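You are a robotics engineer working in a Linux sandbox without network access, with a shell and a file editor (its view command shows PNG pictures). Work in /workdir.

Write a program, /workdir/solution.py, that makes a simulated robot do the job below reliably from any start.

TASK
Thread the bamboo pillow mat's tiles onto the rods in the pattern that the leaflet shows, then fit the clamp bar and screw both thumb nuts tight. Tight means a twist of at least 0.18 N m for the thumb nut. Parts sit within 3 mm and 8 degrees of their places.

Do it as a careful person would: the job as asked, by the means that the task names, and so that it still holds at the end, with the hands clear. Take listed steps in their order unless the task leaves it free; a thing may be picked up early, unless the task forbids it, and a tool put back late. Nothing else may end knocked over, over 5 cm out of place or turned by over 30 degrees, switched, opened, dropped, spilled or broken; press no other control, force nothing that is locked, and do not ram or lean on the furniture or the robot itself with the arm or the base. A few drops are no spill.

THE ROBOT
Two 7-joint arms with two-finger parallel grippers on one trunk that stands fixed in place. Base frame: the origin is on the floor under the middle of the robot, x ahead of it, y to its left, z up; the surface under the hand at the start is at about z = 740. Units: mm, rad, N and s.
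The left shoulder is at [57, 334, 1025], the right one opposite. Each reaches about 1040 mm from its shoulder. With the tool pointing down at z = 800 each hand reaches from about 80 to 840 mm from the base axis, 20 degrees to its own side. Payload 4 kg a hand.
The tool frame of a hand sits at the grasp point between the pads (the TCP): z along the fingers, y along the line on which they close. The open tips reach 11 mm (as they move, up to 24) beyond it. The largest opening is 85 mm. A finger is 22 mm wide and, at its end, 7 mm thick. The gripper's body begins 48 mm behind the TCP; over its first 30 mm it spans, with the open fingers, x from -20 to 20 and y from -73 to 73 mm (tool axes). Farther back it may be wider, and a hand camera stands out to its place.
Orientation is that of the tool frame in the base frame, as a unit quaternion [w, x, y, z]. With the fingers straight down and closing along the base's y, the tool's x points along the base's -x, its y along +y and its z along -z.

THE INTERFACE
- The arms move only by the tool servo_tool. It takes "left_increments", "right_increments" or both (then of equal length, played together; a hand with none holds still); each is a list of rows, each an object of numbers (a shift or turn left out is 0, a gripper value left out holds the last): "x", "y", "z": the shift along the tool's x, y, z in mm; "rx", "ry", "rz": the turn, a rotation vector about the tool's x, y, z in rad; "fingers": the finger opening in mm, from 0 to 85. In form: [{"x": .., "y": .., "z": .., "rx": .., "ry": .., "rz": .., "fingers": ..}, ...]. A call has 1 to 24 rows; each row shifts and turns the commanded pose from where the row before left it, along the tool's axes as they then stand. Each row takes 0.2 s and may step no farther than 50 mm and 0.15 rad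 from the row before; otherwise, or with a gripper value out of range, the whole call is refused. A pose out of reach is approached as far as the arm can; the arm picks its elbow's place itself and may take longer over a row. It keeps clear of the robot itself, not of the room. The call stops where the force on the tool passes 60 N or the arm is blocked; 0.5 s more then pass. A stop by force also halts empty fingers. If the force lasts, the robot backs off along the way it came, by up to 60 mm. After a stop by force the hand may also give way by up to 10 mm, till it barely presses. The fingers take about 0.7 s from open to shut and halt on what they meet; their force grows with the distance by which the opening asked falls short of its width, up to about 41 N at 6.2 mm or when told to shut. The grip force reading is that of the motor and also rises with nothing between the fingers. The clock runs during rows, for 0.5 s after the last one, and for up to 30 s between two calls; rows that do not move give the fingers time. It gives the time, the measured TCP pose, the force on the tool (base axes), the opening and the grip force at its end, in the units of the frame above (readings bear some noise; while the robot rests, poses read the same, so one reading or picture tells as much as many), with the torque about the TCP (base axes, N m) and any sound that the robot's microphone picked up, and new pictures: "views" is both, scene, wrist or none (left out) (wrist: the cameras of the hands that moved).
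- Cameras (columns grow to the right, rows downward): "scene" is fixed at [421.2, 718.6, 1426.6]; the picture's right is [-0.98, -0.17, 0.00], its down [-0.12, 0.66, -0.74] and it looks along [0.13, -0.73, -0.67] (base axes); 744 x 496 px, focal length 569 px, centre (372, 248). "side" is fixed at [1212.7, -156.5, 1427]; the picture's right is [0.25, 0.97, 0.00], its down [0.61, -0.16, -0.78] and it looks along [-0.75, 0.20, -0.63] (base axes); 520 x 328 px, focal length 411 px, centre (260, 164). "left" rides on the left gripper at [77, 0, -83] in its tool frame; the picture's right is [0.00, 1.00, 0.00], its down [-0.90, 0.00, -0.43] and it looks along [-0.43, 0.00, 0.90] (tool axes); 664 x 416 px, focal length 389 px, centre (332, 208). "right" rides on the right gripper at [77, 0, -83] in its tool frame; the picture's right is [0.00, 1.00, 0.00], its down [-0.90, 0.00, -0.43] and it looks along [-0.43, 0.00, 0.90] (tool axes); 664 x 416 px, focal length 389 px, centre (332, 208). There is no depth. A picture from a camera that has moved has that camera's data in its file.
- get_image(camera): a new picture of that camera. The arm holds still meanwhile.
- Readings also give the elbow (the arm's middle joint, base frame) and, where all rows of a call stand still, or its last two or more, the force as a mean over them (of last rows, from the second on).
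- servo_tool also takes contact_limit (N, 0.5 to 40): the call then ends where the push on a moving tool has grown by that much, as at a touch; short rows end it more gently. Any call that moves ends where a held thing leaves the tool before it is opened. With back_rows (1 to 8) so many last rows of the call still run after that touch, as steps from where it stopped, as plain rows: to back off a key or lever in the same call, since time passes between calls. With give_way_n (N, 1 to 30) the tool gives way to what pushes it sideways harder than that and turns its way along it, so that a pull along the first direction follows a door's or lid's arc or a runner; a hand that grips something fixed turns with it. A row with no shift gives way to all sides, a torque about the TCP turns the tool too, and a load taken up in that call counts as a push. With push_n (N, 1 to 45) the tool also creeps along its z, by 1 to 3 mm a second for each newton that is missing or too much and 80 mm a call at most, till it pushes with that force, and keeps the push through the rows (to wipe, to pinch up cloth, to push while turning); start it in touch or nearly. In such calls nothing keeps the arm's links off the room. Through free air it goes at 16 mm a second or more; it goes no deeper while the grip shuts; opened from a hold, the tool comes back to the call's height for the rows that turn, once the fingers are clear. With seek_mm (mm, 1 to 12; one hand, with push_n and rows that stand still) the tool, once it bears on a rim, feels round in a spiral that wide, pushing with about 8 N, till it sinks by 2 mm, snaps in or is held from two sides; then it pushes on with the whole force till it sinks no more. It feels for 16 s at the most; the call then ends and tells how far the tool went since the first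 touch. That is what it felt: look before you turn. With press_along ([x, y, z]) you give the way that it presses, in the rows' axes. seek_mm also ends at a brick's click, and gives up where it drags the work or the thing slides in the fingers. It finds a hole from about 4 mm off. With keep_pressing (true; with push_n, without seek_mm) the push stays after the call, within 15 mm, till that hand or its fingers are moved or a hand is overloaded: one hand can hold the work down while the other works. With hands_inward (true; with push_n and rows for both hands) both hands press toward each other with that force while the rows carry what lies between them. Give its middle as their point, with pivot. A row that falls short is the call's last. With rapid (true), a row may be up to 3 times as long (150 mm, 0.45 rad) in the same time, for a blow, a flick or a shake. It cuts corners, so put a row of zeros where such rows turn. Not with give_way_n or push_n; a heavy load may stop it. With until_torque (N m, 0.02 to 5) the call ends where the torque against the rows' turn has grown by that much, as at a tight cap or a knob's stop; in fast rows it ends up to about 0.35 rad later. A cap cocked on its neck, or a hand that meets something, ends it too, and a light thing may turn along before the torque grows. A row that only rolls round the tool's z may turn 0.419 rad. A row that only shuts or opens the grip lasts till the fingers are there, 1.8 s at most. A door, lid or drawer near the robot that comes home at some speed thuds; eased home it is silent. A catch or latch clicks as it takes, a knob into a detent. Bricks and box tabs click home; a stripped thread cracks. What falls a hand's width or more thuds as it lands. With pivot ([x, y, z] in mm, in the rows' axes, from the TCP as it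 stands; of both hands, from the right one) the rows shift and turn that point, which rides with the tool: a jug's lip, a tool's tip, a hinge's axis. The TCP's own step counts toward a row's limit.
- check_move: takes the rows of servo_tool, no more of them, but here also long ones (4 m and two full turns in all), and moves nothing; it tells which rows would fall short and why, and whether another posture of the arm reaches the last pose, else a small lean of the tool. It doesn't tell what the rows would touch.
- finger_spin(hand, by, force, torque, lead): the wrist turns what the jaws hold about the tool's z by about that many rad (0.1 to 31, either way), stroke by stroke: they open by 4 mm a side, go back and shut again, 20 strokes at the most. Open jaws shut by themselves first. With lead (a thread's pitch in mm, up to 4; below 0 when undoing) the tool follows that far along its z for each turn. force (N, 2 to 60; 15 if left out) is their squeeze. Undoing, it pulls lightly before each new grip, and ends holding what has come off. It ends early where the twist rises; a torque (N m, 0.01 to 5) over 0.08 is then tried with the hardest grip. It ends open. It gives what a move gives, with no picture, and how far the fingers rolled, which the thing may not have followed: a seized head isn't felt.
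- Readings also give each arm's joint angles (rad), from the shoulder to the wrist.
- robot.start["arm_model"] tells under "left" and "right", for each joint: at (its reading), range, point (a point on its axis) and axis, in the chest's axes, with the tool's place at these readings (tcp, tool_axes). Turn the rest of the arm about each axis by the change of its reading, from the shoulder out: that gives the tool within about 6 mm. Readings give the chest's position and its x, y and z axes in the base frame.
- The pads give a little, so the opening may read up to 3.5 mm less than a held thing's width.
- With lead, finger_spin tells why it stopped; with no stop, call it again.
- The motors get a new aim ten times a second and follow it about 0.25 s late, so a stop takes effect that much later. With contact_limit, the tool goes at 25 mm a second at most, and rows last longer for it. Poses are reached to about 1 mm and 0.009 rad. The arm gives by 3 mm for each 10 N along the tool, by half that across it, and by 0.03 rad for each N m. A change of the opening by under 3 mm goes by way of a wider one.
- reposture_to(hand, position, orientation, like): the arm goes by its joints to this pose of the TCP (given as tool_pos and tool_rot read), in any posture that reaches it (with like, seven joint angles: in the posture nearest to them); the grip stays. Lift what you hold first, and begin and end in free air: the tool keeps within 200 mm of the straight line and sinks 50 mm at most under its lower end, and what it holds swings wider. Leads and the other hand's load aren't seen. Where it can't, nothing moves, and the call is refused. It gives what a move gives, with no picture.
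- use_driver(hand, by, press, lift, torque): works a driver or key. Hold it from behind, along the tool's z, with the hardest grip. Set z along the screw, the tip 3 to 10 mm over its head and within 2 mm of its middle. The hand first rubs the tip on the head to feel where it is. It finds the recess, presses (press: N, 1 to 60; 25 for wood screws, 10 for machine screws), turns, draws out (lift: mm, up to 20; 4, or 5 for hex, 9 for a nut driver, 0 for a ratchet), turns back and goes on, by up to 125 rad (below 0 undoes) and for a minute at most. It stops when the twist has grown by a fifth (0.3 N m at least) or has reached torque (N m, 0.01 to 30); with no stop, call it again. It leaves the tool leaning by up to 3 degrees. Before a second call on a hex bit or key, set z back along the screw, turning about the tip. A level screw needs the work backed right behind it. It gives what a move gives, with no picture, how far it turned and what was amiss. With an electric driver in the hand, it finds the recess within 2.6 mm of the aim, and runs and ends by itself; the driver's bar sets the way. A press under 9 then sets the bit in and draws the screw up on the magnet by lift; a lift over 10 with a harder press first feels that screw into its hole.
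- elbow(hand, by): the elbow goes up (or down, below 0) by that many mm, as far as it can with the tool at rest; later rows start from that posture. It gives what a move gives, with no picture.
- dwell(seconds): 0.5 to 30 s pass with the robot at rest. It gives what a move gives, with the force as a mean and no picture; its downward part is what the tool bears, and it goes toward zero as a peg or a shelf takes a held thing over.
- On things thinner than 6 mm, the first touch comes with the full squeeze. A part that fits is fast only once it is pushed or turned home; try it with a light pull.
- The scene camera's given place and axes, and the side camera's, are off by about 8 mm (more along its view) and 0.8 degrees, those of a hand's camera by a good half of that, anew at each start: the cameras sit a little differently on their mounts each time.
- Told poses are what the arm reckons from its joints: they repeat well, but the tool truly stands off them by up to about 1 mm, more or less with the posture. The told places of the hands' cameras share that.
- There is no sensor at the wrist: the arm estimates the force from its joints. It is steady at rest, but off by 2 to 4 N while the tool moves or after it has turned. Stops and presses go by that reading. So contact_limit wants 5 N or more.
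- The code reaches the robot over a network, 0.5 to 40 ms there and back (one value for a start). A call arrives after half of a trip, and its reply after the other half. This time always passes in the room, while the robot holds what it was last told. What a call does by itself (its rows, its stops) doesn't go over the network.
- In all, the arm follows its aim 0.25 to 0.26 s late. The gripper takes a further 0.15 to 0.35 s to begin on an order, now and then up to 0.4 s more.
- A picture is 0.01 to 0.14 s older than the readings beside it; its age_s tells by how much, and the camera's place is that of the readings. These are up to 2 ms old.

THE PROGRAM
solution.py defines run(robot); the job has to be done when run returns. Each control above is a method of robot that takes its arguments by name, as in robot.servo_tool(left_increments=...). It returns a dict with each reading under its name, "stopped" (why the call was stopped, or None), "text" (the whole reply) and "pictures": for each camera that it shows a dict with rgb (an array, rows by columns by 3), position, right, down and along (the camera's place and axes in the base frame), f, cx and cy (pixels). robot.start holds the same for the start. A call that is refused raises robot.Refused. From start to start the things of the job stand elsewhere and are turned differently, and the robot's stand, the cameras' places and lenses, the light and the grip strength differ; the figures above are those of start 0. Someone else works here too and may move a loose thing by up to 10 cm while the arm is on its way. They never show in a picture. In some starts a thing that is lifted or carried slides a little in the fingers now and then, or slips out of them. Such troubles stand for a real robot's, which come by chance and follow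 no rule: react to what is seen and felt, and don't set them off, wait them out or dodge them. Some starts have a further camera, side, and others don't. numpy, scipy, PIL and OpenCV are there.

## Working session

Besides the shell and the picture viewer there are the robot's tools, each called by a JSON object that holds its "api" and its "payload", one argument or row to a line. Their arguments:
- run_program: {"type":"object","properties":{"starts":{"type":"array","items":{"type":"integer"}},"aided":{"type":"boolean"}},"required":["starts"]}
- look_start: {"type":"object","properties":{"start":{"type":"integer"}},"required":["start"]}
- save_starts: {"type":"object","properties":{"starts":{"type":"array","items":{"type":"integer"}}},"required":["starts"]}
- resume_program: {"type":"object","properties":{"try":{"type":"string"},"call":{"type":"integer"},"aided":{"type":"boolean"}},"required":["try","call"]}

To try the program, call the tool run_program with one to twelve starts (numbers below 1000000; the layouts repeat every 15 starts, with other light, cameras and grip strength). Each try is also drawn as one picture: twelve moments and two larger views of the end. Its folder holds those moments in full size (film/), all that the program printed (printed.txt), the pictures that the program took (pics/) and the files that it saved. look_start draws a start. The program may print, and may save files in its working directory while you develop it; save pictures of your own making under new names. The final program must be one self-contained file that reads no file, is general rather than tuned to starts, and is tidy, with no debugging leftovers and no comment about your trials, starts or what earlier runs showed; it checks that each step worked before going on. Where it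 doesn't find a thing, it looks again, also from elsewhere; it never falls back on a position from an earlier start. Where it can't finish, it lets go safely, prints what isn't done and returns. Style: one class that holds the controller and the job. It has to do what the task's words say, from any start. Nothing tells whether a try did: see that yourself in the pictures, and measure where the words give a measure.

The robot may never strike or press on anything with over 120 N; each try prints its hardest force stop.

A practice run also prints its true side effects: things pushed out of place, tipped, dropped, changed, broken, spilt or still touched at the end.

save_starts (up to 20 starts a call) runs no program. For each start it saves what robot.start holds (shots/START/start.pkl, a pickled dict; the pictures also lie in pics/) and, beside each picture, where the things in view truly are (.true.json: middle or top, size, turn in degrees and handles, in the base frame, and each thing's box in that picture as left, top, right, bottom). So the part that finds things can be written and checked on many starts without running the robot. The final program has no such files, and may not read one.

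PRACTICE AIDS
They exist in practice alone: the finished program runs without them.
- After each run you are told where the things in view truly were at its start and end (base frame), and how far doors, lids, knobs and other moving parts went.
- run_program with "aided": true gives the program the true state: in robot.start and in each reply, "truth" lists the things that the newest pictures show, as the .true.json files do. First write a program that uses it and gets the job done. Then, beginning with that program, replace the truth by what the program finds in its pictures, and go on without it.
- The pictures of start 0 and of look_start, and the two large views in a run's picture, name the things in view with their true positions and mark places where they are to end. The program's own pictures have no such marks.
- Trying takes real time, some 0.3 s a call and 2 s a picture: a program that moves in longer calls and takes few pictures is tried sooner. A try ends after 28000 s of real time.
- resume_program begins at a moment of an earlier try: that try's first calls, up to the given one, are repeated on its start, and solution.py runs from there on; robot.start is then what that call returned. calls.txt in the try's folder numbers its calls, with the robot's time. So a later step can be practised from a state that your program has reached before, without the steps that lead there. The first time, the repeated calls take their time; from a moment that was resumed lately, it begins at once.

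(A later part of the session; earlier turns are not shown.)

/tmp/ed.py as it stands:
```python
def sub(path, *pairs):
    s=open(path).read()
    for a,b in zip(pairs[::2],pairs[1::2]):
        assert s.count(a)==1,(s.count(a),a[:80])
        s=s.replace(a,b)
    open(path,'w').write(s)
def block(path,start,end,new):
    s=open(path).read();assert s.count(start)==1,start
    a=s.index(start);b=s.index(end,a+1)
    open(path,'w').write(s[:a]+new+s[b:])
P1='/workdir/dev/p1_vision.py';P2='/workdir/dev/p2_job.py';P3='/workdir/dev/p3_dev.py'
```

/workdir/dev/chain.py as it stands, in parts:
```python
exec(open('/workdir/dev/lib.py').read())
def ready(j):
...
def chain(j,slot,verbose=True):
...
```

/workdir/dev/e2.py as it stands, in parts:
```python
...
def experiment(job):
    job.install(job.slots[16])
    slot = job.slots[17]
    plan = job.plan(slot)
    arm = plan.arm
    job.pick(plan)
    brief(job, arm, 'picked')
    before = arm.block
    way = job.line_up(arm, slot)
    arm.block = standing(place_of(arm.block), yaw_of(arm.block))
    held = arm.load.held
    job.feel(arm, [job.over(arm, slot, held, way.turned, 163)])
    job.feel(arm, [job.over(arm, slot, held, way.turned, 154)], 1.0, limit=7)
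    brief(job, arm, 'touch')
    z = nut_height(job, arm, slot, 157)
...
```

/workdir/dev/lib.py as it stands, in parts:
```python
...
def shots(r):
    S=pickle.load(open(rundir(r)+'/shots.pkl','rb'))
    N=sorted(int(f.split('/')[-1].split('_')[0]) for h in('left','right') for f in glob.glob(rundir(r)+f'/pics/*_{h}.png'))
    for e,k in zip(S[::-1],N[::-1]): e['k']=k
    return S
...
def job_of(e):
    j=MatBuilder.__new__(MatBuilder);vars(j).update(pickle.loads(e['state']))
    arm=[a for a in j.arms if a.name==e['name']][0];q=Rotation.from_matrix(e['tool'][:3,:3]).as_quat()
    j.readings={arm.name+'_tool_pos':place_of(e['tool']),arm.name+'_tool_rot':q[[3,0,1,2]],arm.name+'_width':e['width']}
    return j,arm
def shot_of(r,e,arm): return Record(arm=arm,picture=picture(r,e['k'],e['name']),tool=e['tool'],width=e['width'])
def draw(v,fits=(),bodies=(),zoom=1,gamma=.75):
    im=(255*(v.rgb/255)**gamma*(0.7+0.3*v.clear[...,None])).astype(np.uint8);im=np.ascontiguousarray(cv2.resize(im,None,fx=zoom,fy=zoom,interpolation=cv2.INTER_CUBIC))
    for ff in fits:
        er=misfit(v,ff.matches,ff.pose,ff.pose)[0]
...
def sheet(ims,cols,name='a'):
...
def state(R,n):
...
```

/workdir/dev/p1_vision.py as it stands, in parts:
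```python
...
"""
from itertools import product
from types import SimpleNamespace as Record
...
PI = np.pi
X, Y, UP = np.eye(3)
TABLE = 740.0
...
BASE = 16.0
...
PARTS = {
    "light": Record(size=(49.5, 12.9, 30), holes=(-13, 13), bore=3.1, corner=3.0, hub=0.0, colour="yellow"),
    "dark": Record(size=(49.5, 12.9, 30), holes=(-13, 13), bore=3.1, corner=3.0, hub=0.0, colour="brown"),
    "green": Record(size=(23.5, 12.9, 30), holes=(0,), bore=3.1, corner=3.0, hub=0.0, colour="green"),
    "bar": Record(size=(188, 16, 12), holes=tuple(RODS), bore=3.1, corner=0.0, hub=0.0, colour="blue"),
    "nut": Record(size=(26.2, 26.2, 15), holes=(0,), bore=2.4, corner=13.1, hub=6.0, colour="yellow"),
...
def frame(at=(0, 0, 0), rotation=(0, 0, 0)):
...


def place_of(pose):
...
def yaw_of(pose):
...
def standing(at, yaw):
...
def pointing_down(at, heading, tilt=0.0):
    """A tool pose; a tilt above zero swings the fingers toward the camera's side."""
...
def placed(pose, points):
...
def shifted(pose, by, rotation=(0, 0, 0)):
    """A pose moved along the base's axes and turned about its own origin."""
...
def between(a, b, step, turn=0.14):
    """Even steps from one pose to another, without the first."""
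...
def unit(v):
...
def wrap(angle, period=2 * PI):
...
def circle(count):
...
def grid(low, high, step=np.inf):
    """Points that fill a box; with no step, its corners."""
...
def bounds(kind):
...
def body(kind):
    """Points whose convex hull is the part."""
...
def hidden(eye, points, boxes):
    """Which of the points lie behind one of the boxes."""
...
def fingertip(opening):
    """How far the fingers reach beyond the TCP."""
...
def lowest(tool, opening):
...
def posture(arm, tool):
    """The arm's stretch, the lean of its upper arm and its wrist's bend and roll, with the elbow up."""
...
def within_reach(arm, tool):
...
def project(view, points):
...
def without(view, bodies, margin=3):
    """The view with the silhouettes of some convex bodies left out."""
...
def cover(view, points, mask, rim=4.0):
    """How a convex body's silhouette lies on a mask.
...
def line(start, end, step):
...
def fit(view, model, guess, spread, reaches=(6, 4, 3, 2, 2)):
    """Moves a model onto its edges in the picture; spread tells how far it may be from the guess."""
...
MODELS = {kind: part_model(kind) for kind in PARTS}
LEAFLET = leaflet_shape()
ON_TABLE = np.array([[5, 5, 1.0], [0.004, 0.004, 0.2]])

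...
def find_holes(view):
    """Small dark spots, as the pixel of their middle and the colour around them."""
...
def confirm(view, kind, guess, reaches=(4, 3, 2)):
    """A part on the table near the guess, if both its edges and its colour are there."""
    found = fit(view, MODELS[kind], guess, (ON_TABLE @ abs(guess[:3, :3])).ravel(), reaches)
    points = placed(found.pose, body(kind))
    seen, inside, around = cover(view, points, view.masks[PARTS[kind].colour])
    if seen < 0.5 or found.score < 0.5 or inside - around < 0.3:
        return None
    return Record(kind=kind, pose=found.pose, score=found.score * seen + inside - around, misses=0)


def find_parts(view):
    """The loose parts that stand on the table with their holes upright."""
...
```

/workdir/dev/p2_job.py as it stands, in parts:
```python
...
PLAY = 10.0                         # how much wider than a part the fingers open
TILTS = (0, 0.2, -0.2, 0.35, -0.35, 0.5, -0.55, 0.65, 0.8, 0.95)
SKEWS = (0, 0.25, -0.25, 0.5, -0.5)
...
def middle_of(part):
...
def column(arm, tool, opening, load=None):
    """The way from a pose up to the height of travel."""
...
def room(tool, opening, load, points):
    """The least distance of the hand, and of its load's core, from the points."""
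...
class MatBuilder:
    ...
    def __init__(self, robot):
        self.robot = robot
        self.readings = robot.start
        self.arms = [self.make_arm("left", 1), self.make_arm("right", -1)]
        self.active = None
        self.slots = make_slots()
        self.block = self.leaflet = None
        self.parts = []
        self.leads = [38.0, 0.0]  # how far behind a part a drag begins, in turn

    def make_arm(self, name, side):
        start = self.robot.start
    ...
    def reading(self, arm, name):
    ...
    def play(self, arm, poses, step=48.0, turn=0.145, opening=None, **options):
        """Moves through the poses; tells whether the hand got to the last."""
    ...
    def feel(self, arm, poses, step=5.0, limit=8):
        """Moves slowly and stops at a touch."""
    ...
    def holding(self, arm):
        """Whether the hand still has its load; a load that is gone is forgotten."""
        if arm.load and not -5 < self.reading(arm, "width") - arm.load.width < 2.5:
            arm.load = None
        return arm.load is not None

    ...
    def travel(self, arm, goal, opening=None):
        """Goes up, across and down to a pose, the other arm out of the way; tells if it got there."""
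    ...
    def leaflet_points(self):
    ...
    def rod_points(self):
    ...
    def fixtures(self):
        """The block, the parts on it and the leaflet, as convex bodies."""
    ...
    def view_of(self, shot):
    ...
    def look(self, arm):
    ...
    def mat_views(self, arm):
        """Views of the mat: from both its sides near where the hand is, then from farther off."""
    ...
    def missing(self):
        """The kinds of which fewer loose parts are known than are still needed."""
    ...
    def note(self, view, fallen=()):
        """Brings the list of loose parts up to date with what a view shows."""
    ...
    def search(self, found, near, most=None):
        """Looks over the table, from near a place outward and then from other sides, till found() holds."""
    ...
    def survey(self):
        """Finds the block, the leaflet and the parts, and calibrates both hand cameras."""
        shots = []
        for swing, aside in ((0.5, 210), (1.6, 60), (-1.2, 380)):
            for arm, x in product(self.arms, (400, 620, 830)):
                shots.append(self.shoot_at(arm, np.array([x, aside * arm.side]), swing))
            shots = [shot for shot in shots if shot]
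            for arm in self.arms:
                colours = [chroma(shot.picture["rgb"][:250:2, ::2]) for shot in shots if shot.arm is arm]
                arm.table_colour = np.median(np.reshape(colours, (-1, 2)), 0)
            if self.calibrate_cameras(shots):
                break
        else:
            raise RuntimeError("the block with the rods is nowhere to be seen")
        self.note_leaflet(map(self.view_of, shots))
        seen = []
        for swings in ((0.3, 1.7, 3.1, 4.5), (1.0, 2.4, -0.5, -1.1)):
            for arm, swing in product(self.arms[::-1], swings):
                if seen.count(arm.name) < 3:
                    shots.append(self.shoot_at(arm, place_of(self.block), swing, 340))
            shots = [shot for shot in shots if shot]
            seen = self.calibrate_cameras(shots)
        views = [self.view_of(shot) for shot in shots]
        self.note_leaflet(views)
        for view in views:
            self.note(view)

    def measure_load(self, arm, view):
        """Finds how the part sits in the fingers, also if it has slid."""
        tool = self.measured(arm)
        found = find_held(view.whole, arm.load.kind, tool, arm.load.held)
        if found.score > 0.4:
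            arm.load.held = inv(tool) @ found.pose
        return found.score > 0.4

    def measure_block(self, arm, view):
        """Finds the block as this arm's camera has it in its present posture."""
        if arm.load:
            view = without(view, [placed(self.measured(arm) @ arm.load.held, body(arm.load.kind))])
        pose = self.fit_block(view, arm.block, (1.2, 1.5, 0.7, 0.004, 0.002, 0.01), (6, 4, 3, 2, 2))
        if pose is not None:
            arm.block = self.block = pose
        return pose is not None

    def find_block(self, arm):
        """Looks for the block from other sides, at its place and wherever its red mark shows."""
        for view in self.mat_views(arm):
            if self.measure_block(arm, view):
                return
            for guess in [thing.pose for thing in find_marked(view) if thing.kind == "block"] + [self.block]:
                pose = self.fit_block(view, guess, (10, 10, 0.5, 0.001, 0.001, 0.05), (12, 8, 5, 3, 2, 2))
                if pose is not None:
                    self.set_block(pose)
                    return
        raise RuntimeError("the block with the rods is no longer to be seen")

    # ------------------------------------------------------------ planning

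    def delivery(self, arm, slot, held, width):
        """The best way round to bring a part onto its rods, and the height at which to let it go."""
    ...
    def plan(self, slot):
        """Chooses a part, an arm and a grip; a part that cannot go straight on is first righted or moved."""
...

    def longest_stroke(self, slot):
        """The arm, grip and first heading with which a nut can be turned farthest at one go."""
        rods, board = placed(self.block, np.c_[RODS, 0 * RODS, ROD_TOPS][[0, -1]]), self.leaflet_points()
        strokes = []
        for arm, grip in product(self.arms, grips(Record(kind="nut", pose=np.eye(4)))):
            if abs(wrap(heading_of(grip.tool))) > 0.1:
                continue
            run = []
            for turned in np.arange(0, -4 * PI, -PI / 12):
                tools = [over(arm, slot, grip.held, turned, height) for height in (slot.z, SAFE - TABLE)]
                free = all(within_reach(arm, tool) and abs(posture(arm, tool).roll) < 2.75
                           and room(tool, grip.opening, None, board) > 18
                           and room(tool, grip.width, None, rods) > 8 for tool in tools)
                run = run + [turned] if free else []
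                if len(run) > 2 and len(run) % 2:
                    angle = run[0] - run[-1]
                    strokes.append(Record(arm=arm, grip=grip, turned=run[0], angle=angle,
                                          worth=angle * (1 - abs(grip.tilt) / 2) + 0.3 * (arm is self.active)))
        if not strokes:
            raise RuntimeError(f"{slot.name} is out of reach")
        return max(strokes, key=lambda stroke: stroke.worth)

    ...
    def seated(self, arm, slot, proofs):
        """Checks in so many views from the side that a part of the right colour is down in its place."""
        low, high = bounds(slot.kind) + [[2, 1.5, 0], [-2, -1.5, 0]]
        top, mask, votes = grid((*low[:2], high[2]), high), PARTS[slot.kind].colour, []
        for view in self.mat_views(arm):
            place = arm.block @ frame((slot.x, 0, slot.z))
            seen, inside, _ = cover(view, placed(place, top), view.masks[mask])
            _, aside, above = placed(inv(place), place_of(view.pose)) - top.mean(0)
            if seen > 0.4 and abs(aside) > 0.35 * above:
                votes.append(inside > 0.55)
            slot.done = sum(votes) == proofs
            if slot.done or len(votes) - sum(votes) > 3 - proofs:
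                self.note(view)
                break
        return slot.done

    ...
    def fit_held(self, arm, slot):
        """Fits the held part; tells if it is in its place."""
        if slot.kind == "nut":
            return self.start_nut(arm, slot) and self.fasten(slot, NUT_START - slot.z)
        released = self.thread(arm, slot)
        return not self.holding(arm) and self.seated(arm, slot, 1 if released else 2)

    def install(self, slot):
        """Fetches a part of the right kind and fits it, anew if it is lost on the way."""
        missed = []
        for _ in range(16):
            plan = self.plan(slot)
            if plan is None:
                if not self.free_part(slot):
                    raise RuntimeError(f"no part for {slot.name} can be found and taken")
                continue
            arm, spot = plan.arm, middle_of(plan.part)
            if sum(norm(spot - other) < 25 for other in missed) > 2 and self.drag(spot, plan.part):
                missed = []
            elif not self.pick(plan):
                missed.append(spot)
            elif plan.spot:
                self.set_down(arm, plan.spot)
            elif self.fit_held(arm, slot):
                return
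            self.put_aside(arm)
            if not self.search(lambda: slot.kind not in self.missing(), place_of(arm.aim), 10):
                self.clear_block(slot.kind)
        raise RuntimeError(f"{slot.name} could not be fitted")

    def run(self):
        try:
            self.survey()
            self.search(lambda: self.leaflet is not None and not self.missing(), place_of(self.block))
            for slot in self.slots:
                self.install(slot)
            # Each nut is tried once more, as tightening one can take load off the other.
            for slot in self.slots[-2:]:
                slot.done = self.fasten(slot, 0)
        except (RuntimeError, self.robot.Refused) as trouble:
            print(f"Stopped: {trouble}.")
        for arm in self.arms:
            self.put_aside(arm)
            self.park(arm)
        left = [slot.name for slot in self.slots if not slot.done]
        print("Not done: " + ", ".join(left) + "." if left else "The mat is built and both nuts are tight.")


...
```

```bash
cd /workdir && cat > /tmp/v1.py <<'EOF'
exec(open('/workdir/dev/lib.py').read())
R='020_start36';S=shots(R)
print([(e['n'],e['tag']) for e in S if 241<e['n']<400])
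ims=[]
for n in (244,345,347,386,393,428):
    e=min(S,key=lambda e:abs(e['n']-n));j,arm=job_of(e);v=j.view_of(shot_of(R,e,arm))
    im=draw(v,bodies=[placed(p.pose,body(p.kind)) for p in j.parts]);cv2.putText(im,str(e['n'])+e['tag'],(5,20),0,.6,(255,0,0),2);ims.append(im)
sheet(ims,2)
EOF
python3 /tmp/v1.py; grep parts runs/020_start36/log.txt | cut -c1-900
```

```text
[(245, 'pick'), (252, 'mat_views'), (256, 'mat_views'), (259, 'shoot_at'), (261, 'shoot_at'), (263, 'shoot_at'), (265, 'shoot_at'), (267, 'shoot_at'), (269, 'shoot_at'), (271, 'shoot_at'), (274, 'shoot_at'), (276, 'shoot_at'), (278, 'shoot_at'), (281, 'shoot_at'), (283, 'shoot_at'), (285, 'shoot_at'), (287, 'shoot_at'), (289, 'shoot_at'), (291, 'shoot_at'), (293, 'shoot_at'), (295, 'shoot_at'), (297, 'shoot_at'), (299, 'shoot_at'), (302, 'shoot_at'), (304, 'shoot_at'), (306, 'shoot_at'), (308, 'shoot_at'), (310, 'shoot_at'), (312, 'shoot_at'), (315, 'shoot_at'), (317, 'shoot_at'), (319, 'shoot_at'), (321, 'shoot_at'), (323, 'shoot_at'), (325, 'shoot_at'), (327, 'shoot_at'), (329, 'shoot_at'), (331, 'shoot_at'), (334, 'shoot_at'), (337, 'shoot_at'), (339, 'shoot_at'), (342, 'shoot_at'), (345, 'shoot_at'), (348, 'pick'), (353, 'mat_views'), (355, 'mat_views'), (357, 'shoot_at'), (359, 'shoot_at'), (361, 'shoot_at'), (363, 'shoot_at'), (365, 'shoot_at'), (367, 'shoot_at'), (369, 'shoot_at'), (372, 'shoot_at'), (374, 'shoot_at'), (376, 'shoot_at'), (379, 'shoot_at'), (381, 'shoot_at'), (383, 'shoot_at'), (386, 'pick'), (393, 'pick')]
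[32] parts 19 bar<445.5 108.9 740.3 y141.7>1.9 dark<679.6 229.8 739.0 y141.2>1.7 dark<762.7 251.8 739.1 y8.2>1.9 dark<793.1 -76.5 739.3 y89.3>1.6 dark<496.9 225.2 738.6 y-158.5>1.8 dark<594.2 4.1 738.9 y10.0>1.7 green<626.2 211.6 739.8 y166.1>1.8 green<564.6 388.7 739.7 y23.7>1.9 green<605.5 -93.3 739.0 y111.7>1.8 green<495.1 -102.2 739.2 y173.6>1.7 light<833.6 296.3 740.1 y33.5>1.9 light<699.7 -141.3 739.4 y-7.5>1.9 light<584.5 -176.6 740.4 y-137.2>1.9 light<705.6 -2.4 740.6 y-5.5>1.9 light<530.0 -45.2 740.3 y-3.9>1.8 light<460.3 310.6 739.9 y-81.9>1.8 light<720.8 -82.5 741.0 y-71.4>1.7 nut<700.9 295.6 739.8 y4.1>1.9 nut<777.7 -299.3 739.9 y3.4>1.9
```

View /workdir/v/a.png

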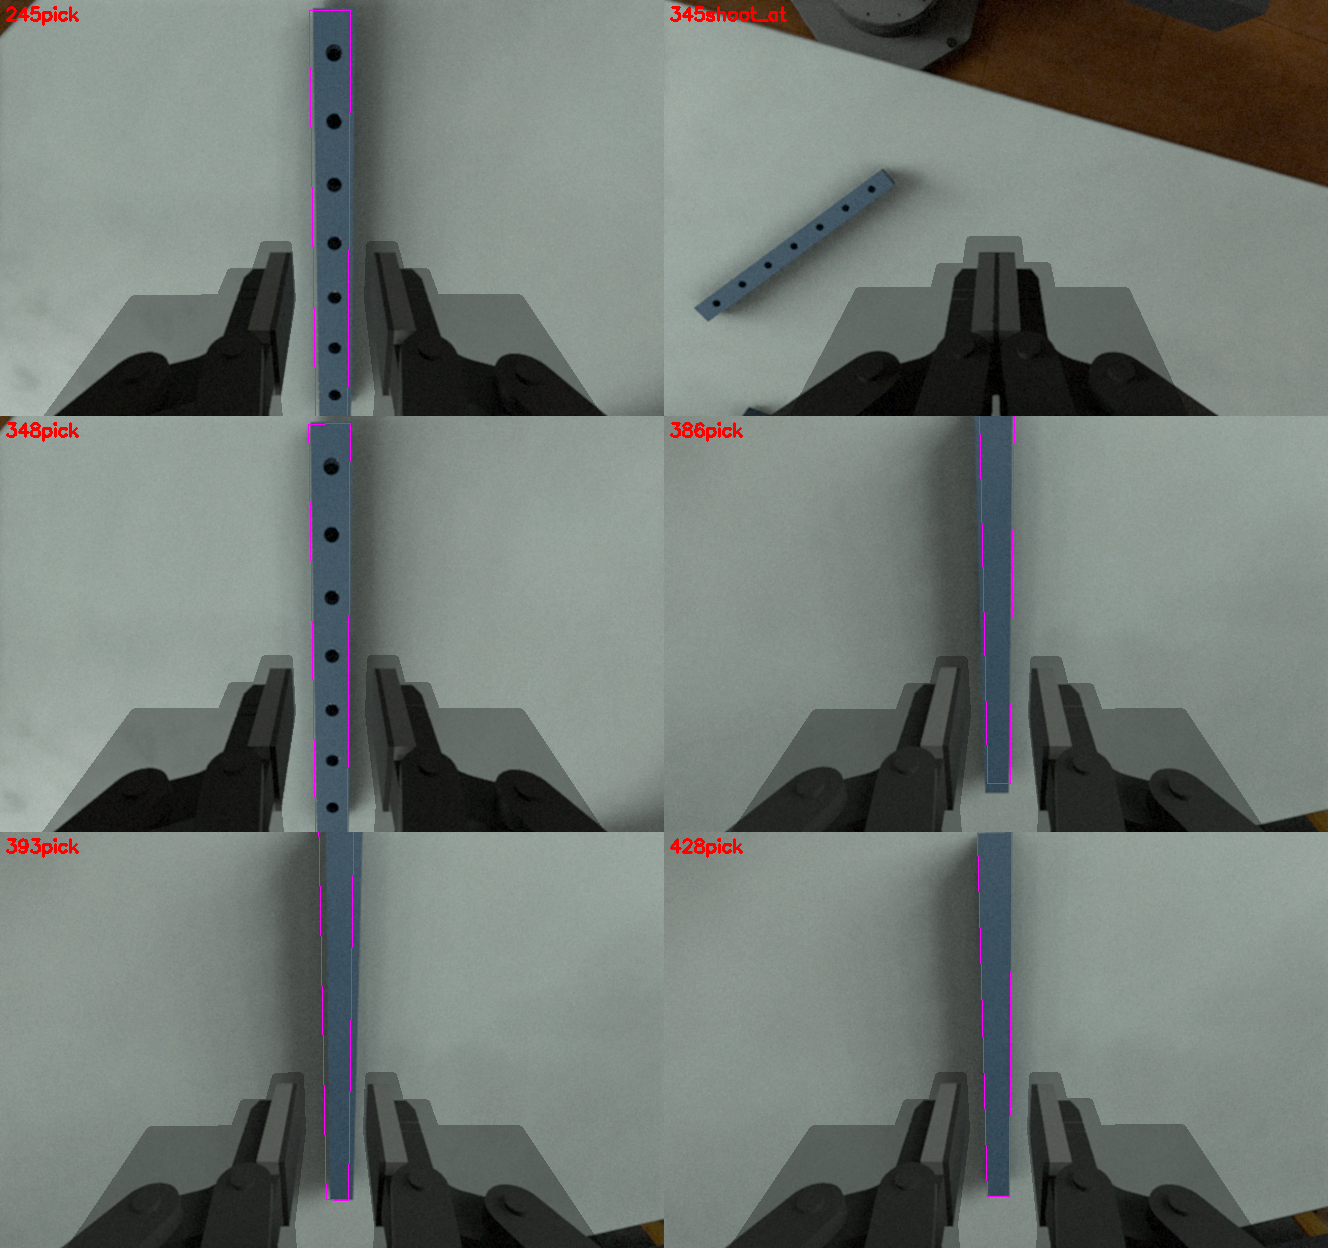

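```bash
cd /workdir && cat > /tmp/v1.py <<'EOF'
exec(open('/workdir/dev/lib.py').read())
R='020_start36';S=shots(R)
bar=standing((452.4,117),np.radians(139.7))
ims=[]
for e in S:
    if not 250<e['n']<346: continue
    j,arm=job_of(e);v=j.view_of(shot_of(R,e,arm));v=without(v,j.fixtures())
    c=cover(v,placed(bar,body('bar')),v.masks['blue'])
    if c[0]>0.4:
        holes=[h for h,c in find_holes(v) if c=='blue'];f=confirm(v,'bar',bar)
        print(e['n'],np.round(c,2),len(holes),f and round(f.score,2),len(find_parts(v)))
        im=draw(v,bodies=[placed(bar,body('bar'))]);cv2.putText(im,str(e['n'])+e['tag'],(5,20),0,.6,(255,0,0),2)
        for h in holes: cv2.circle(im,tuple(map(int,h)),5,(255,255,0))
        ims.append(im)
sheet(ims[:4],2)
EOF
python3 /tmp/v1.py; sed -n '/tile 1 of row 2/,/tile 2 of row 2/p' runs/020_start32/log.txt | cut -c1-250
```

```text
252 [0.8 0.9 0.1] 5 1.7 1
256 [1.  0.9 0.2] 7 1.8 1
265 [0.9 0.8 0.4] 6 1.76 0
271 [0.9 0.9 0.1] 6 1.62 1
276 [0.7 0.8 0.3] 5 1.52 1
285 [0.6 0.9 0.1] 4 1.49 0
287 [0.6 0.9 0.1] 3 1.42 0
293 [0.6 0.8 0.5] 4 1.31 0
297 [0.4 0.9 0.1] 3 None 0
299 [0.4 0.9 0. ] 3 None 0
306 [0.6 0.8 0.5] 3 1.32 0
310 [0.4 0.9 0.1] 3 None 0
312 [0.4 0.9 0. ] 3 None 0
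325 [0.6 0.9 0. ] 5 1.45 0
327 [0.9 0.9 0.2] 6 1.69 1
342 [0.8 0.9 0.3] 5 1.6 1
345 [1.  1.  0.1] 8 1.86 1
[83] == install green:tile 1 of row 2 t 182.6 real 256
[83]   plan -> {part={kind=green pose=<616.1 -178.0 739.8 y136.8> score=1.89 misses=0} tool=<616.1 -178.1 779.8 y-43.2> tilt=0 skew=0 width=12.90 opening=22.90 arm=R cost=0.10 spot=None} 
[90]   load True score 0.78 0.80 moved [ 0.2 -0.1  0. ] [ 0.  1. -0.] y -0.2 w 13.2
[90]   block True 0.81 237 moved [-1.4  0.2  0. ] <513.7 -63.9 740.0 y-4.8>
[95] == install dark:tile 2 of row 2 t 208.0 real 296
```

```bash
cd /workdir && cat > /tmp/v2.py <<'EOF'
exec(open('/workdir/dev/lib.py').read())
R='020_start32';S=shots(R)
ims=[]
for e in S:
    if not 88<e['n']<260 or e['tag'] not in ('mat_views',): continue
    j,arm=job_of(e);v=j.view_of(shot_of(R,e,arm))
    slot=[s for s in j.slots if s.name=='tile 1 of row 2'][0]
    P=arm.block@frame((slot.x,0,slot.z))
    c=project(v,placed(P,(0,0,15)))
    if not (20<c[0]<644 and 20<c[1]<396): continue
    im=draw(v,bodies=[placed(P,body('green'))][:0],zoom=3)
    im=cv2.getRectSubPix(im,(300,300),tuple(map(float,3*c)));cv2.putText(im,str(e['n']),(5,20),0,.6,(255,0,0),2);ims.append(im)
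sheet(ims[:12],4)
EOF
python3 /tmp/v2.py; sed -n '/tile 1 of row 2/,/tile 2 of row 3/p' runs/020_start32/log.txt | cut -c1-150 | grep -v "plan ->"
```

```text
[83] == install green:tile 1 of row 2 t 182.6 real 256
[90]   load True score 0.78 0.80 moved [ 0.2 -0.1  0. ] [ 0.  1. -0.] y -0.2 w 13.2
[90]   block True 0.81 237 moved [-1.4  0.2  0. ] <513.7 -63.9 740.0 y-4.8>
[95] == install dark:tile 2 of row 2 t 208.0 real 296
[102]   load True score 0.91 0.91 moved [-0.6 -0.   0.5] [ 0. -2.  1.] y -0.0 w 12.7
[102]   block True 0.79 216 moved [ 0.7 -0.1  0. ] <514.4 -64.0 740.0 y-4.8>
[107] == install dark:tile 3 of row 2 t 235.3 real 331
[115]   load True score 0.67 0.71 moved [-0.9 -0.6  1. ] [ 0. -3.  0.] y 0.5 w 12.7
[115]   block True 0.83 219 moved [-0.7 -1.1  0. ] <513.0 -65.7 740.0 y-4.7>
[120] == install light:tile 4 of row 2 t 268.5 real 366
[127]   load True score 0.82 0.82 moved [-0.6 -0.2 -0.1] [ 0. -6. -0.] y 0.2 w 12.7
[127]   block True 0.83 161 moved [1.5 0.7 0. ] <514.6 -65.1 740.0 y-4.7>
[132] == install green:tile 4 of row 3 t 298.0 real 397
[140]   load True score 0.35 0.85 moved [ 0.8 -0.4 -2.6] [ 0. -5.  0.] y 0.4 w 12.7
[140]   block True 0.83 171 moved [-0.1  0.1  0. ] <514.5 -65.0 740.0 y-4.7>
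[141]    STOPPED row 10 (left hand): the force on the tool changed by as much as was asked
[141]    touch <591.3 -70.5 941.7 y-4.5> goal <591.7 -70.9 932.6 y-4.7> F [-1.4, 1.0, 2.3] w 12.7
[142]    extra servo_tool {'the left tool went since the first touch': [-1.0, -0.6, -79.5]}
[142]    off left False <590.3 -71.2 862.1 y-4.5> [ -1.   -0.7 -79.6] [0. 0. 0.] [0.628, 1.026, -0.049, 0.777, 0.042, 1.34, -0.586]
[146] == install light:tile 1 of row 3 t 330.6 real 437
[154]   load True score 0.84 0.84 moved [-0.3  0.4  0.4] [-0. -2.  0.] y 0.5 w 13.2
[154]   block True 0.81 171 moved [-0.2 -0.4  0. ] <514.2 -64.4 740.0 y-4.5>
[159] == install dark:tile 2 of row 3 t 363.8 real 483
```

View /workdir/v/a.png

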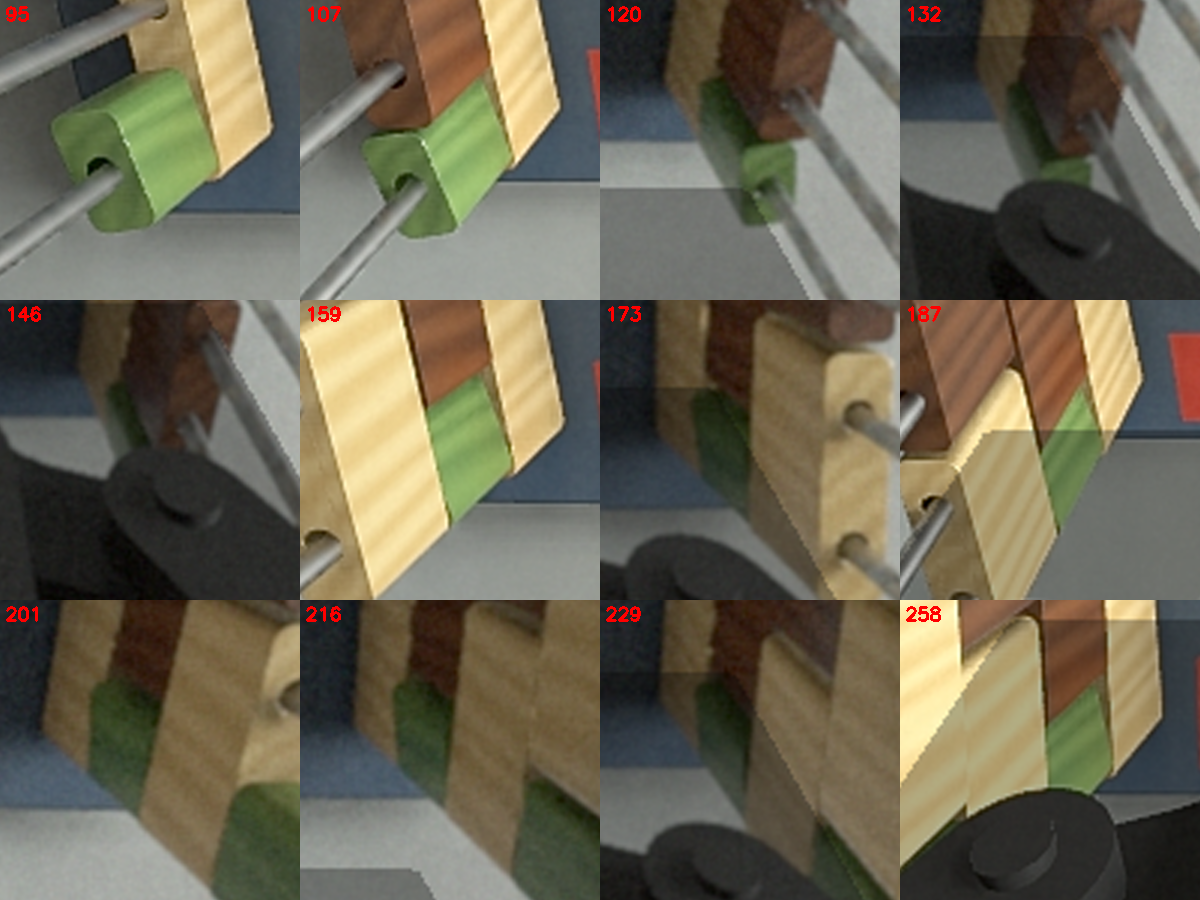

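```bash
cd /workdir; cat > /tmp/v3.py <<'EOF'
exec(open('/workdir/dev/lib.py').read())
for d in sorted(glob.glob('/workdir/runs/019*')+glob.glob('/workdir/runs/020*')):
    S=shots(d);out=[]
    for e in S:
        if e['tag']!='mat_views': continue
        j,arm=job_of(e);slot=[s for s in j.slots if not s.done][0]
        if slot.kind!='green': continue
        v=j.view_of(shot_of(d,e,arm));P=arm.block@frame((slot.x,0,slot.z))
        fits=[fit(v,MODELS['green'],P@frame(rotation=t*UP),(1,1,1,.004,.004,.2),(5,3,2,2)) for t in (0,.3,-.3,.6,-.6)]
        f=max(fits,key=lambda f:f.score);D=inv(P)@f.pose
        out.append(f"r{slot.name[-1]} {np.degrees(yaw_of(D)):5.1f} ({f.score:.2f},{len(f.matches.points)},{norm(place_of(D)):.1f})")
    print(d.split('start')[-1].rjust(3),' | '.join(out))
EOF
python3 /tmp/v3.py
```

```text
109 r1   0.6 (0.95,87,0.6) | r2  -0.5 (0.91,87,0.8) | r3  -0.1 (0.92,87,0.6) | r4   0.4 (0.89,87,0.9)
112 r1  -0.4 (0.98,87,1.5) | r2   0.0 (0.98,87,0.7) | r3   0.2 (0.89,87,1.4) | r4  -0.3 (0.92,83,0.8)
115 r1   2.6 (0.95,87,0.3) | r2  -0.1 (0.95,87,0.2) | r3  -0.1 (0.90,87,0.8) | r4  -0.7 (0.85,86,1.0)
116 r1  -1.0 (0.85,87,2.7) | r2   0.7 (0.93,87,0.5) | r3  -0.3 (0.93,87,1.3) | r4  -0.2 (0.95,87,0.6)
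117 r1   2.9 (0.78,86,0.6) | r2  -2.8 (0.82,87,0.7) | r3  -0.5 (0.84,87,1.0) | r4  -0.9 (0.91,87,1.7)
118 r1   1.7 (0.91,87,1.1) | r2   3.2 (0.95,87,1.5) | r3   0.2 (0.93,87,0.8) | r4   0.3 (0.90,87,0.4)
119 r1   2.5 (0.89,87,0.9) | r2  -0.1 (0.87,87,1.2) | r3   0.9 (0.91,87,1.1) | r4  -0.9 (0.84,86,0.4)
 93 r1   0.0 (0.95,87,0.6) | r2   0.6 (0.95,87,1.8) | r3   0.1 (0.89,87,0.8) | r4   0.4 (0.90,86,0.3)
 30 r1   1.9 (0.93,87,1.6) | r2   0.6 (0.90,86,0.8) | r3  -0.5 (0.90,87,2.6) | r4   0.1 (0.89,87,1.1)
 31 r1   4.0 (0.92,87,1.0) | r2  -3.1 (0.93,87,0.5) | r3  -0.2 (0.94,87,1.0) | r4  -0.2 (0.92,86,0.4)
 32 r1   0.1 (0.95,87,1.5) | r2   9.7 (0.94,86,2.3) | r3   0.6 (0.93,87,1.2) | r4   1.8 (0.94,87,1.5)
 35 r1   3.2 (0.91,87,0.6) | r2   0.2 (0.93,87,1.3) | r3   0.2 (0.82,87,1.3) | r4   0.2 (0.94,87,1.2)
 36 r1  -2.1 (0.92,87,0.9) | r2   2.1 (0.90,86,1.3) | r3  -2.1 (0.85,87,1.5) | r4  -0.5 (0.79,87,2.0)
 38 r1   0.1 (0.83,87,1.3) | r2  -0.9 (0.92,87,2.1) | r3  -0.1 (0.93,86,1.0) | r4  -0.0 (0.93,87,0.8)
 39 r1  -2.4 (0.98,87,1.4) | r2   0.1 (0.94,87,0.4) | r3   0.4 (0.95,87,0.7) | r4   0.1 (0.92,87,0.3)
 41 r1  -0.5 (0.93,87,0.4) | r2   2.4 (0.93,87,1.3) | r3  -0.1 (0.95,87,1.7) | r4   0.4 (0.87,87,1.6)
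 42 r1  -2.4 (0.83,86,1.0) | r2  -0.5 (0.89,87,0.1) | r3   0.1 (0.85,87,1.2) | r4  -0.3 (0.92,87,1.4)
 44 r1   1.4 (0.97,87,2.1) | r2   0.4 (0.94,87,2.4) | r3   0.0 (0.99,87,1.6) | r4   0.0 (0.93,86,1.2)
 48 r1  -0.6 (0.99,87,0.7) | r2  -0.6 (0.93,87,0.7) | r3   0.1 (0.95,87,1.3) | r4   0.1 (0.94,87,0.8)
 51 r1  -0.3 (0.93,87,0.8) | r2   1.3 (0.92,87,2.0) | r3   0.3 (0.94,87,1.0) | r4   0.7 (0.80,87,0.7)
```

```bash
cd /workdir && cat > /tmp/v4.py <<'EOF'
exec(open('/workdir/dev/lib.py').read())
for d in sorted(glob.glob('/workdir/runs/019*')+glob.glob('/workdir/runs/020*')):
    S=shots(d);out={0:[],4:[]}
    for e in S:
        if e['tag']!='mat_views': continue
        j,arm=job_of(e);k=[i for i,s in enumerate(j.slots) if not s.done][0]
        if k>16: continue
        v=j.view_of(shot_of(d,e,arm))
        for g in (0,4):
            if k<g: continue
            slot=j.slots[g];P=arm.block@frame((slot.x,0,slot.z))
            boxes=np.array([bounds(s.kind)+(s.x-slot.x,0,s.z-slot.z) for s in j.slots[:k+1] if s is not slot]).reshape(-1,2,3)+[[[1.5,0,0.5],[-1.5,0,-0.5]]]
            E=MODELS['green'].edges;eye=placed(inv(P),place_of(v.pose))
            pts=E[:,:3]+E[:,9:10]*unit(E[:,3:6]+E[:,6:9])
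            M=Record(edges=E[~hidden(eye,pts,boxes)],colour='green')
            fits=[fit(v,M,P@frame(rotation=t*UP),(1,1,1,.004,.004,.2),(5,3,2,2)) for t in (0,.2,-.2)]
            f=max(fits,key=lambda f:f.score);D=inv(P)@f.pose
            covered=any(s.z==slot.z+30 and abs(s.x-slot.x)<20 for s in j.slots[:k+1])
            if f.score>.75 and len(f.matches.points)>(25 if covered else 50): out[g].append(f"{np.degrees(yaw_of(D)):.0f}"+('c' if covered else ''))
            elif not covered: out[g].append('.')
    print(d.split('start')[-1].rjust(3),' '.join(out[0]).ljust(50),'|',' '.join(out[4]))
EOF
python3 /tmp/v4.py
```

```text
109 1 . . 1 . . 1 1c 0c 0c 0c 1c 0c 0c -0c             | -1 -1 . . . -1c -0c -3c -1c -1c -1c -0c
112 -0 . -1 -1 . . -0 -1c 1c 0c 1c -0c -1c 0c 0c       | 0 -0 . . . 3c -3c -1c
115 3 . . 3 . . 3 2c 2c 1c 1c 3c 2c 2c 2c              | -0 -0 . . . -2c 0c -2c -0c -1c -1c
116 -1 . -1 -2 . . -0 -2c -1c -4c                      | 1 0 . . . 0c 1c -0c 0c 0c -1c
117 3 . 3 3 . . 3 0c 1c 1c -1c 1c 0c 1c                | -3 -3 . . . -1c -1c 0c
118 2 . 1 1 . 1 1 -2c 1c 0c 1c -1c 2c -1c              | 3 2 . . . -1c -0c -1c 0c 0c
119 2 . 1 2 . 1 0 0c -0c 1c 0c 0c                      | -0 -1 -1 . . -3c 1c 0c
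 93 0 . 1 1 . 2 . 0c 0c -1c 1c -1c                     | 1 -0 -0 . . -0c 0c -0c -1c 2c -1c -1c
 30 2 . 1 2 . 1 1 2c 2c 1c 1c 0c                       | 1 0 . . . 1c 0c -0c -0c 0c 2c
 31 4 . . 4 . . 4 1c 1c 2c 2c 2c 2c 3c                 | -3 -3 . . . -1c -1c -1c -1c 0c
 32 0 . . -1 . . -1 0c 1c 1c -1c 1c 2c 1c              | 10 11 9 . . 0c 4c 6c
 35 3 . 2 2 . . 1 2c 2c 1c 3c 2c 1c 2c 1c              | 0 -2 . . . -3c -2c -2c -4c
 36 -2 . . -2 . . -2 0c -0c -1c -0c -1c -1c            | 2 1 2 . . -2c 2c -1c 0c 2c 0c 0c
 38 0 . . . -0 . . 1 -1c -1c -0c -0c -1c -1c           | -1 -1 . . . -3c 1c -2c 2c 1c 1c
 39 -2 . . -3 . . . -2c -1c -1c 1c -2c -1c             | 0 -1 0 . . -0c -1c -0c 1c
 41 -0 . 3 2 -1 . . -0 -1c -0c 2c -1c -0c 0c           | 2 2 . . . 4c 2c
 42 -2 . -3 -3 . . -3 -2c -3c -3c -0c -10c -1c -2c -2c -3c | -1 -1 . . . 0c -1c -0c -1c
 44 0 . 1 1 . 0 1 0c -1c -0c 1c 2c -0c                 | 1 0 . . . 0c 0c 0c -0c 0c -1c 0c 0c
 48 -1 . 1 0 . 1 . 4c 1c 4c 5c 1c                      | -1 -2 -1 . . -2c -1c -1c -2c -0c -2c -2c
 51 -0 . . -1 . . . -0c 1c 0c                          | 1 1 1 . . 1c 0c 2c 1c -0c
```

```bash
cd /workdir && cat > /tmp/e3.py <<'EOF'
exec(open('/tmp/ed.py').read())
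sub(P1,
'''ON_TABLE = np.array([[5, 5, 1.0], [0.004, 0.004, 0.2]])''','''ON_TABLE = np.array([[5, 5, 0.3], [0.004, 0.004, 0.2]])''',
'''    found = fit(view, MODELS[kind], guess, (ON_TABLE''','''    guess = shifted(guess, (TABLE - placed(guess, body(kind))[:, 2].min()) * UP)
    found = fit(view, MODELS[kind], guess, (ON_TABLE''',
'from itertools import product','from itertools import chain, product')
sub(P2,
'''        self.parts = []
        self.leads''','''        self.parts = []
        self.last_seen = None     # where the part that is being fetched last was
        self.askew = []           # the half tiles that could not be turned into line
        self.leads''',
'''        if arm.load and not -5 < self.reading(arm, "width") - arm.load.width < 2.5:
            arm.load = None
''','''        if arm.load:
            self.last_seen = place_of(arm.aim)
            if not -5 < self.reading(arm, "width") - arm.load.width < 2.5:
                arm.load = None
''',
'''            arm, spot = plan.arm, middle_of(plan.part)
''','''            arm = plan.arm
            spot = self.last_seen = middle_of(plan.part)
''',
'slot.kind not in self.missing(), place_of(arm.aim), 10)','slot.kind not in self.missing(), self.last_seen, 10)',
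'''PARTS[slot.kind].colour, []
        for view in self.mat_views(arm):
''','''PARTS[slot.kind].colour, []
        views = []
        for view in self.mat_views(arm):
            views.append(view)
''',
'''                self.note(view)
                break
        return slot.done
''','''                break
        for view in views:
            self.note(view)
        return slot.done

    def measure_turn(self, slot):
        """How far a half tile is turned on its rod, or None if no view shows it."""
        arm = self.active
        for view in chain([self.look(arm)], self.mat_views(arm)):
            place = arm.block @ frame((slot.x, 0, slot.z))
            fits = [fit(view, MODELS[slot.kind], place @ frame(rotation=turn * UP), (1, 1, 1, 0.004, 0.004, 0.2),
                        (5, 3, 2, 2)) for turn in np.linspace(-1.5, 1.5, 11)]
            found = max(fits, key=lambda result: result.score)
            if found.score > 0.7 and len(found.matches.points) > 60:
                return wrap(yaw_of(inv(place) @ found.pose), PI)
        return None

    def square(self, slot):
        """Turns a half tile into line, as it can turn on its one rod; tells if it is in line.

        The edge of the shut fingertips comes onto its face at a slant, and so rolls it round.
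        """
        turn = self.measure_turn(slot)
        for arm, tool, side in islice(self.face_presses(slot), 5):
            if turn is None or abs(turn) < SQUARE:
                break
            outward = side * arm.block[:3, 1]
            slant = outward - 0.6 * side * np.sign(turn) * arm.block[:3, 0]
            start, near, end = (shifted(tool, gap * slant) for gap in (STANDOFF, 4, -4))
            if self.travel(arm, start, 0):
                self.feel(arm, between(start, near, 3) + between(near, end, 1), limit=6)
                self.play(arm, [shifted(arm.aim, STANDOFF * outward)], 6)
                turn = self.measure_turn(slot)
        return turn is not None and abs(turn) < 2 * SQUARE
''',
'''    def longest_stroke(self, slot):
''','''    def face_presses(self, slot):
        """Ways to lay the edge of the shut fingertips along a tile's face: the arm, its pose and the mat's side."""
        others = np.vstack([self.leaflet_points()] + [placed(part.pose, grid(*bounds(part.kind), 6))
                                                      for part in self.parts])
        arms = sorted(self.arms, key=lambda arm: arm is not self.active)
        for swing, lean, arm, side, way in product((0, 0.3, -0.3, 0.6, -0.6), (0.8, 1.0), arms, (1, -1), (1, -1)):
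            face = arm.block @ frame((slot.x, side * PARTS[slot.kind].size[1] / 2, slot.z + 18), swing * Y)
            tool = (face @ frame(rotation=-side * lean * X) @ pointing_down((0, 0, 0), PI * (way < 0))
                    @ frame((0, -7 * side * way, -fingertip(0))))
            start = shifted(tool, STANDOFF * side * arm.block[:3, 1])
            poses = [tool] + column(arm, start, 0)
            if all(within_reach(arm, pose) and abs(posture(arm, pose).roll) < 2.9 and room(pose, 0, None, others) > 6
                   and lowest(pose, 0) > TABLE + BASE + 3 and room(pose, 0, None, self.rod_points()) > 4
                   for pose in poses):
                yield arm, tool, side

    def longest_stroke(self, slot):
''',
'''        return not self.holding(arm) and self.seated(arm, slot, 1 if released else 2)
''','''        if self.holding(arm) or not self.seated(arm, slot, 1 if released else 2):
            return False
        if len(PARTS[slot.kind].holes) == 1 and not self.square(slot):
            self.askew.append(slot)
        return True
''',
'''        left = [slot.name for slot in self.slots if not slot.done]
''','''        left = [f"turning {slot.name} into line" for slot in self.askew]
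        left += [slot.name for slot in self.slots if not slot.done]
''',
'''TILTS = (0, 0.2''','''STANDOFF = 18.0                     # how far from a tile's face a press on it begins
SQUARE = 0.055                      # how far a half tile may be turned before it is pressed into line
TILTS = (0, 0.2''')
sub(P1,'import chain, product','import chain, islice, product')
EOF
python3 /tmp/e3.py && cat > /tmp/v5.py <<'EOF'
exec(open('/workdir/dev/lib.py').read())
import re
seen=set()
for d in sorted(glob.glob('/workdir/runs/019*')+glob.glob('/workdir/runs/020*')):
    s=int(d.split('start')[-1])%15
    if s in seen: continue
    seen.add(s)
    ns=sorted(int(re.search(r'state(\d+)',f)[1]) for f in glob.glob(d+'/state*.pkl'));out=[]
    for k in (0,4,8,12):
        j=state(d,ns[k+1]);t=time.time();w=list(j.face_presses(j.slots[k]))
        a,tool,side=w[0] if w else (None,None,None)
        out.append(f"{len(w):2d} "+(f"{a.name[0]}{side:+d} z{np.degrees(np.arccos(-tool[2,2])):.0f} edge{placed(inv(a.block)@tool,[[0,-7,24],[0,7,24]])[:,1]*side} st{posture(a,tool).stretch:.0f}" if w else ''))
    print(s,' | '.join(out),round(time.time()-t,1))
EOF
python3 /tmp/v5.py
```

```text
4  0  | 10 r-1 z46 edge[ 6.5 16.2] st512 | 12 l-1 z46 edge[ 6.4 16.2] st437 | 12 r-1 z46 edge[ 6.4 16.2] st516 1.9
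7  0  |  6 r+1 z48 edge[16.2  6.5] st504 | 11 r+1 z46 edge[16.2  6.5] st579 | 14 r+1 z46 edge[16.2  6.4] st456 2.2
10  0  |  9 r-1 z46 edge[ 6.5 16.2] st510 | 14 l-1 z46 edge[ 6.4 16.2] st440 | 12 r-1 z46 edge[ 6.4 16.2] st512 2.0
11 10 r+1 z46 edge[16.2  6.4] st370 | 31 r+1 z46 edge[16.2  6.4] st524 | 29 r+1 z46 edge[16.2  6.4] st371 | 27 r+1 z46 edge[16.2  6.4] st529 1.2
12  0  |  9 r-1 z46 edge[16.2  6.5] st583 |  8 l-1 z46 edge[ 6.4 16.2] st522 | 12 r-1 z46 edge[16.2  6.4] st587 2.2
13  0  | 10 l-1 z46 edge[ 6.4 16.2] st513 |  8 l-1 z46 edge[ 6.4 16.2] st657 | 14 l-1 z46 edge[ 6.4 16.2] st517 1.7
14  1 l-1 z48 edge[ 6.4 16.2] st679 | 11 l-1 z46 edge[ 6.5 16.2] st602 |  5 l-1 z48 edge[ 6.4 16.2] st679 | 11 l-1 z46 edge[ 6.5 16.2] st605 2.4
3  0  | 26 r+1 z46 edge[16.2  6.5] st645 | 32 l-1 z46 edge[ 6.5 16.2] st442 | 28 l-1 z46 edge[16.2  6.5] st586 1.8
0  2 l-1 z48 edge[ 6.5 16.2] st442 | 10 r-1 z46 edge[ 6.4 16.2] st542 | 13 r-1 z46 edge[ 6.4 16.2] st401 | 13 r-1 z46 edge[ 6.4 16.2] st547 1.7
1  0  | 10 l-1 z48 edge[ 6.4 16.2] st434 | 10 l-1 z46 edge[ 6.4 16.2] st514 | 16 r-1 z46 edge[ 6.4 16.2] st432 1.8
2  6 l+1 z46 edge[16.2  6.5] st573 | 26 r+1 z46 edge[16.2  6.5] st656 | 26 l+1 z46 edge[16.2  6.5] st574 | 27 l+1 z46 edge[16.2  6.4] st427 1.2
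5  0  | 12 r-1 z46 edge[ 6.4 16.2] st441 | 10 l-1 z46 edge[ 6.4 16.2] st514 | 16 l-1 z46 edge[ 6.4 16.2] st385 1.7
6  0  | 10 r+1 z46 edge[ 6.5 16.2] st688 | 30 l+1 z46 edge[16.2  6.4] st680 | 10 r+1 z46 edge[ 6.5 16.2] st691 2.3
8  0  | 12 r-1 z46 edge[ 6.5 16.2] st491 |  9 l-1 z46 edge[ 6.5 16.2] st490 | 12 r-1 z46 edge[ 6.5 16.2] st495 2.0
9  0  |  5 r-1 z46 edge[16.2  6.4] st545 | 10 l-1 z46 edge[ 6.4 16.2] st512 | 10 r-1 z46 edge[16.2  6.4] st549 2.3
```

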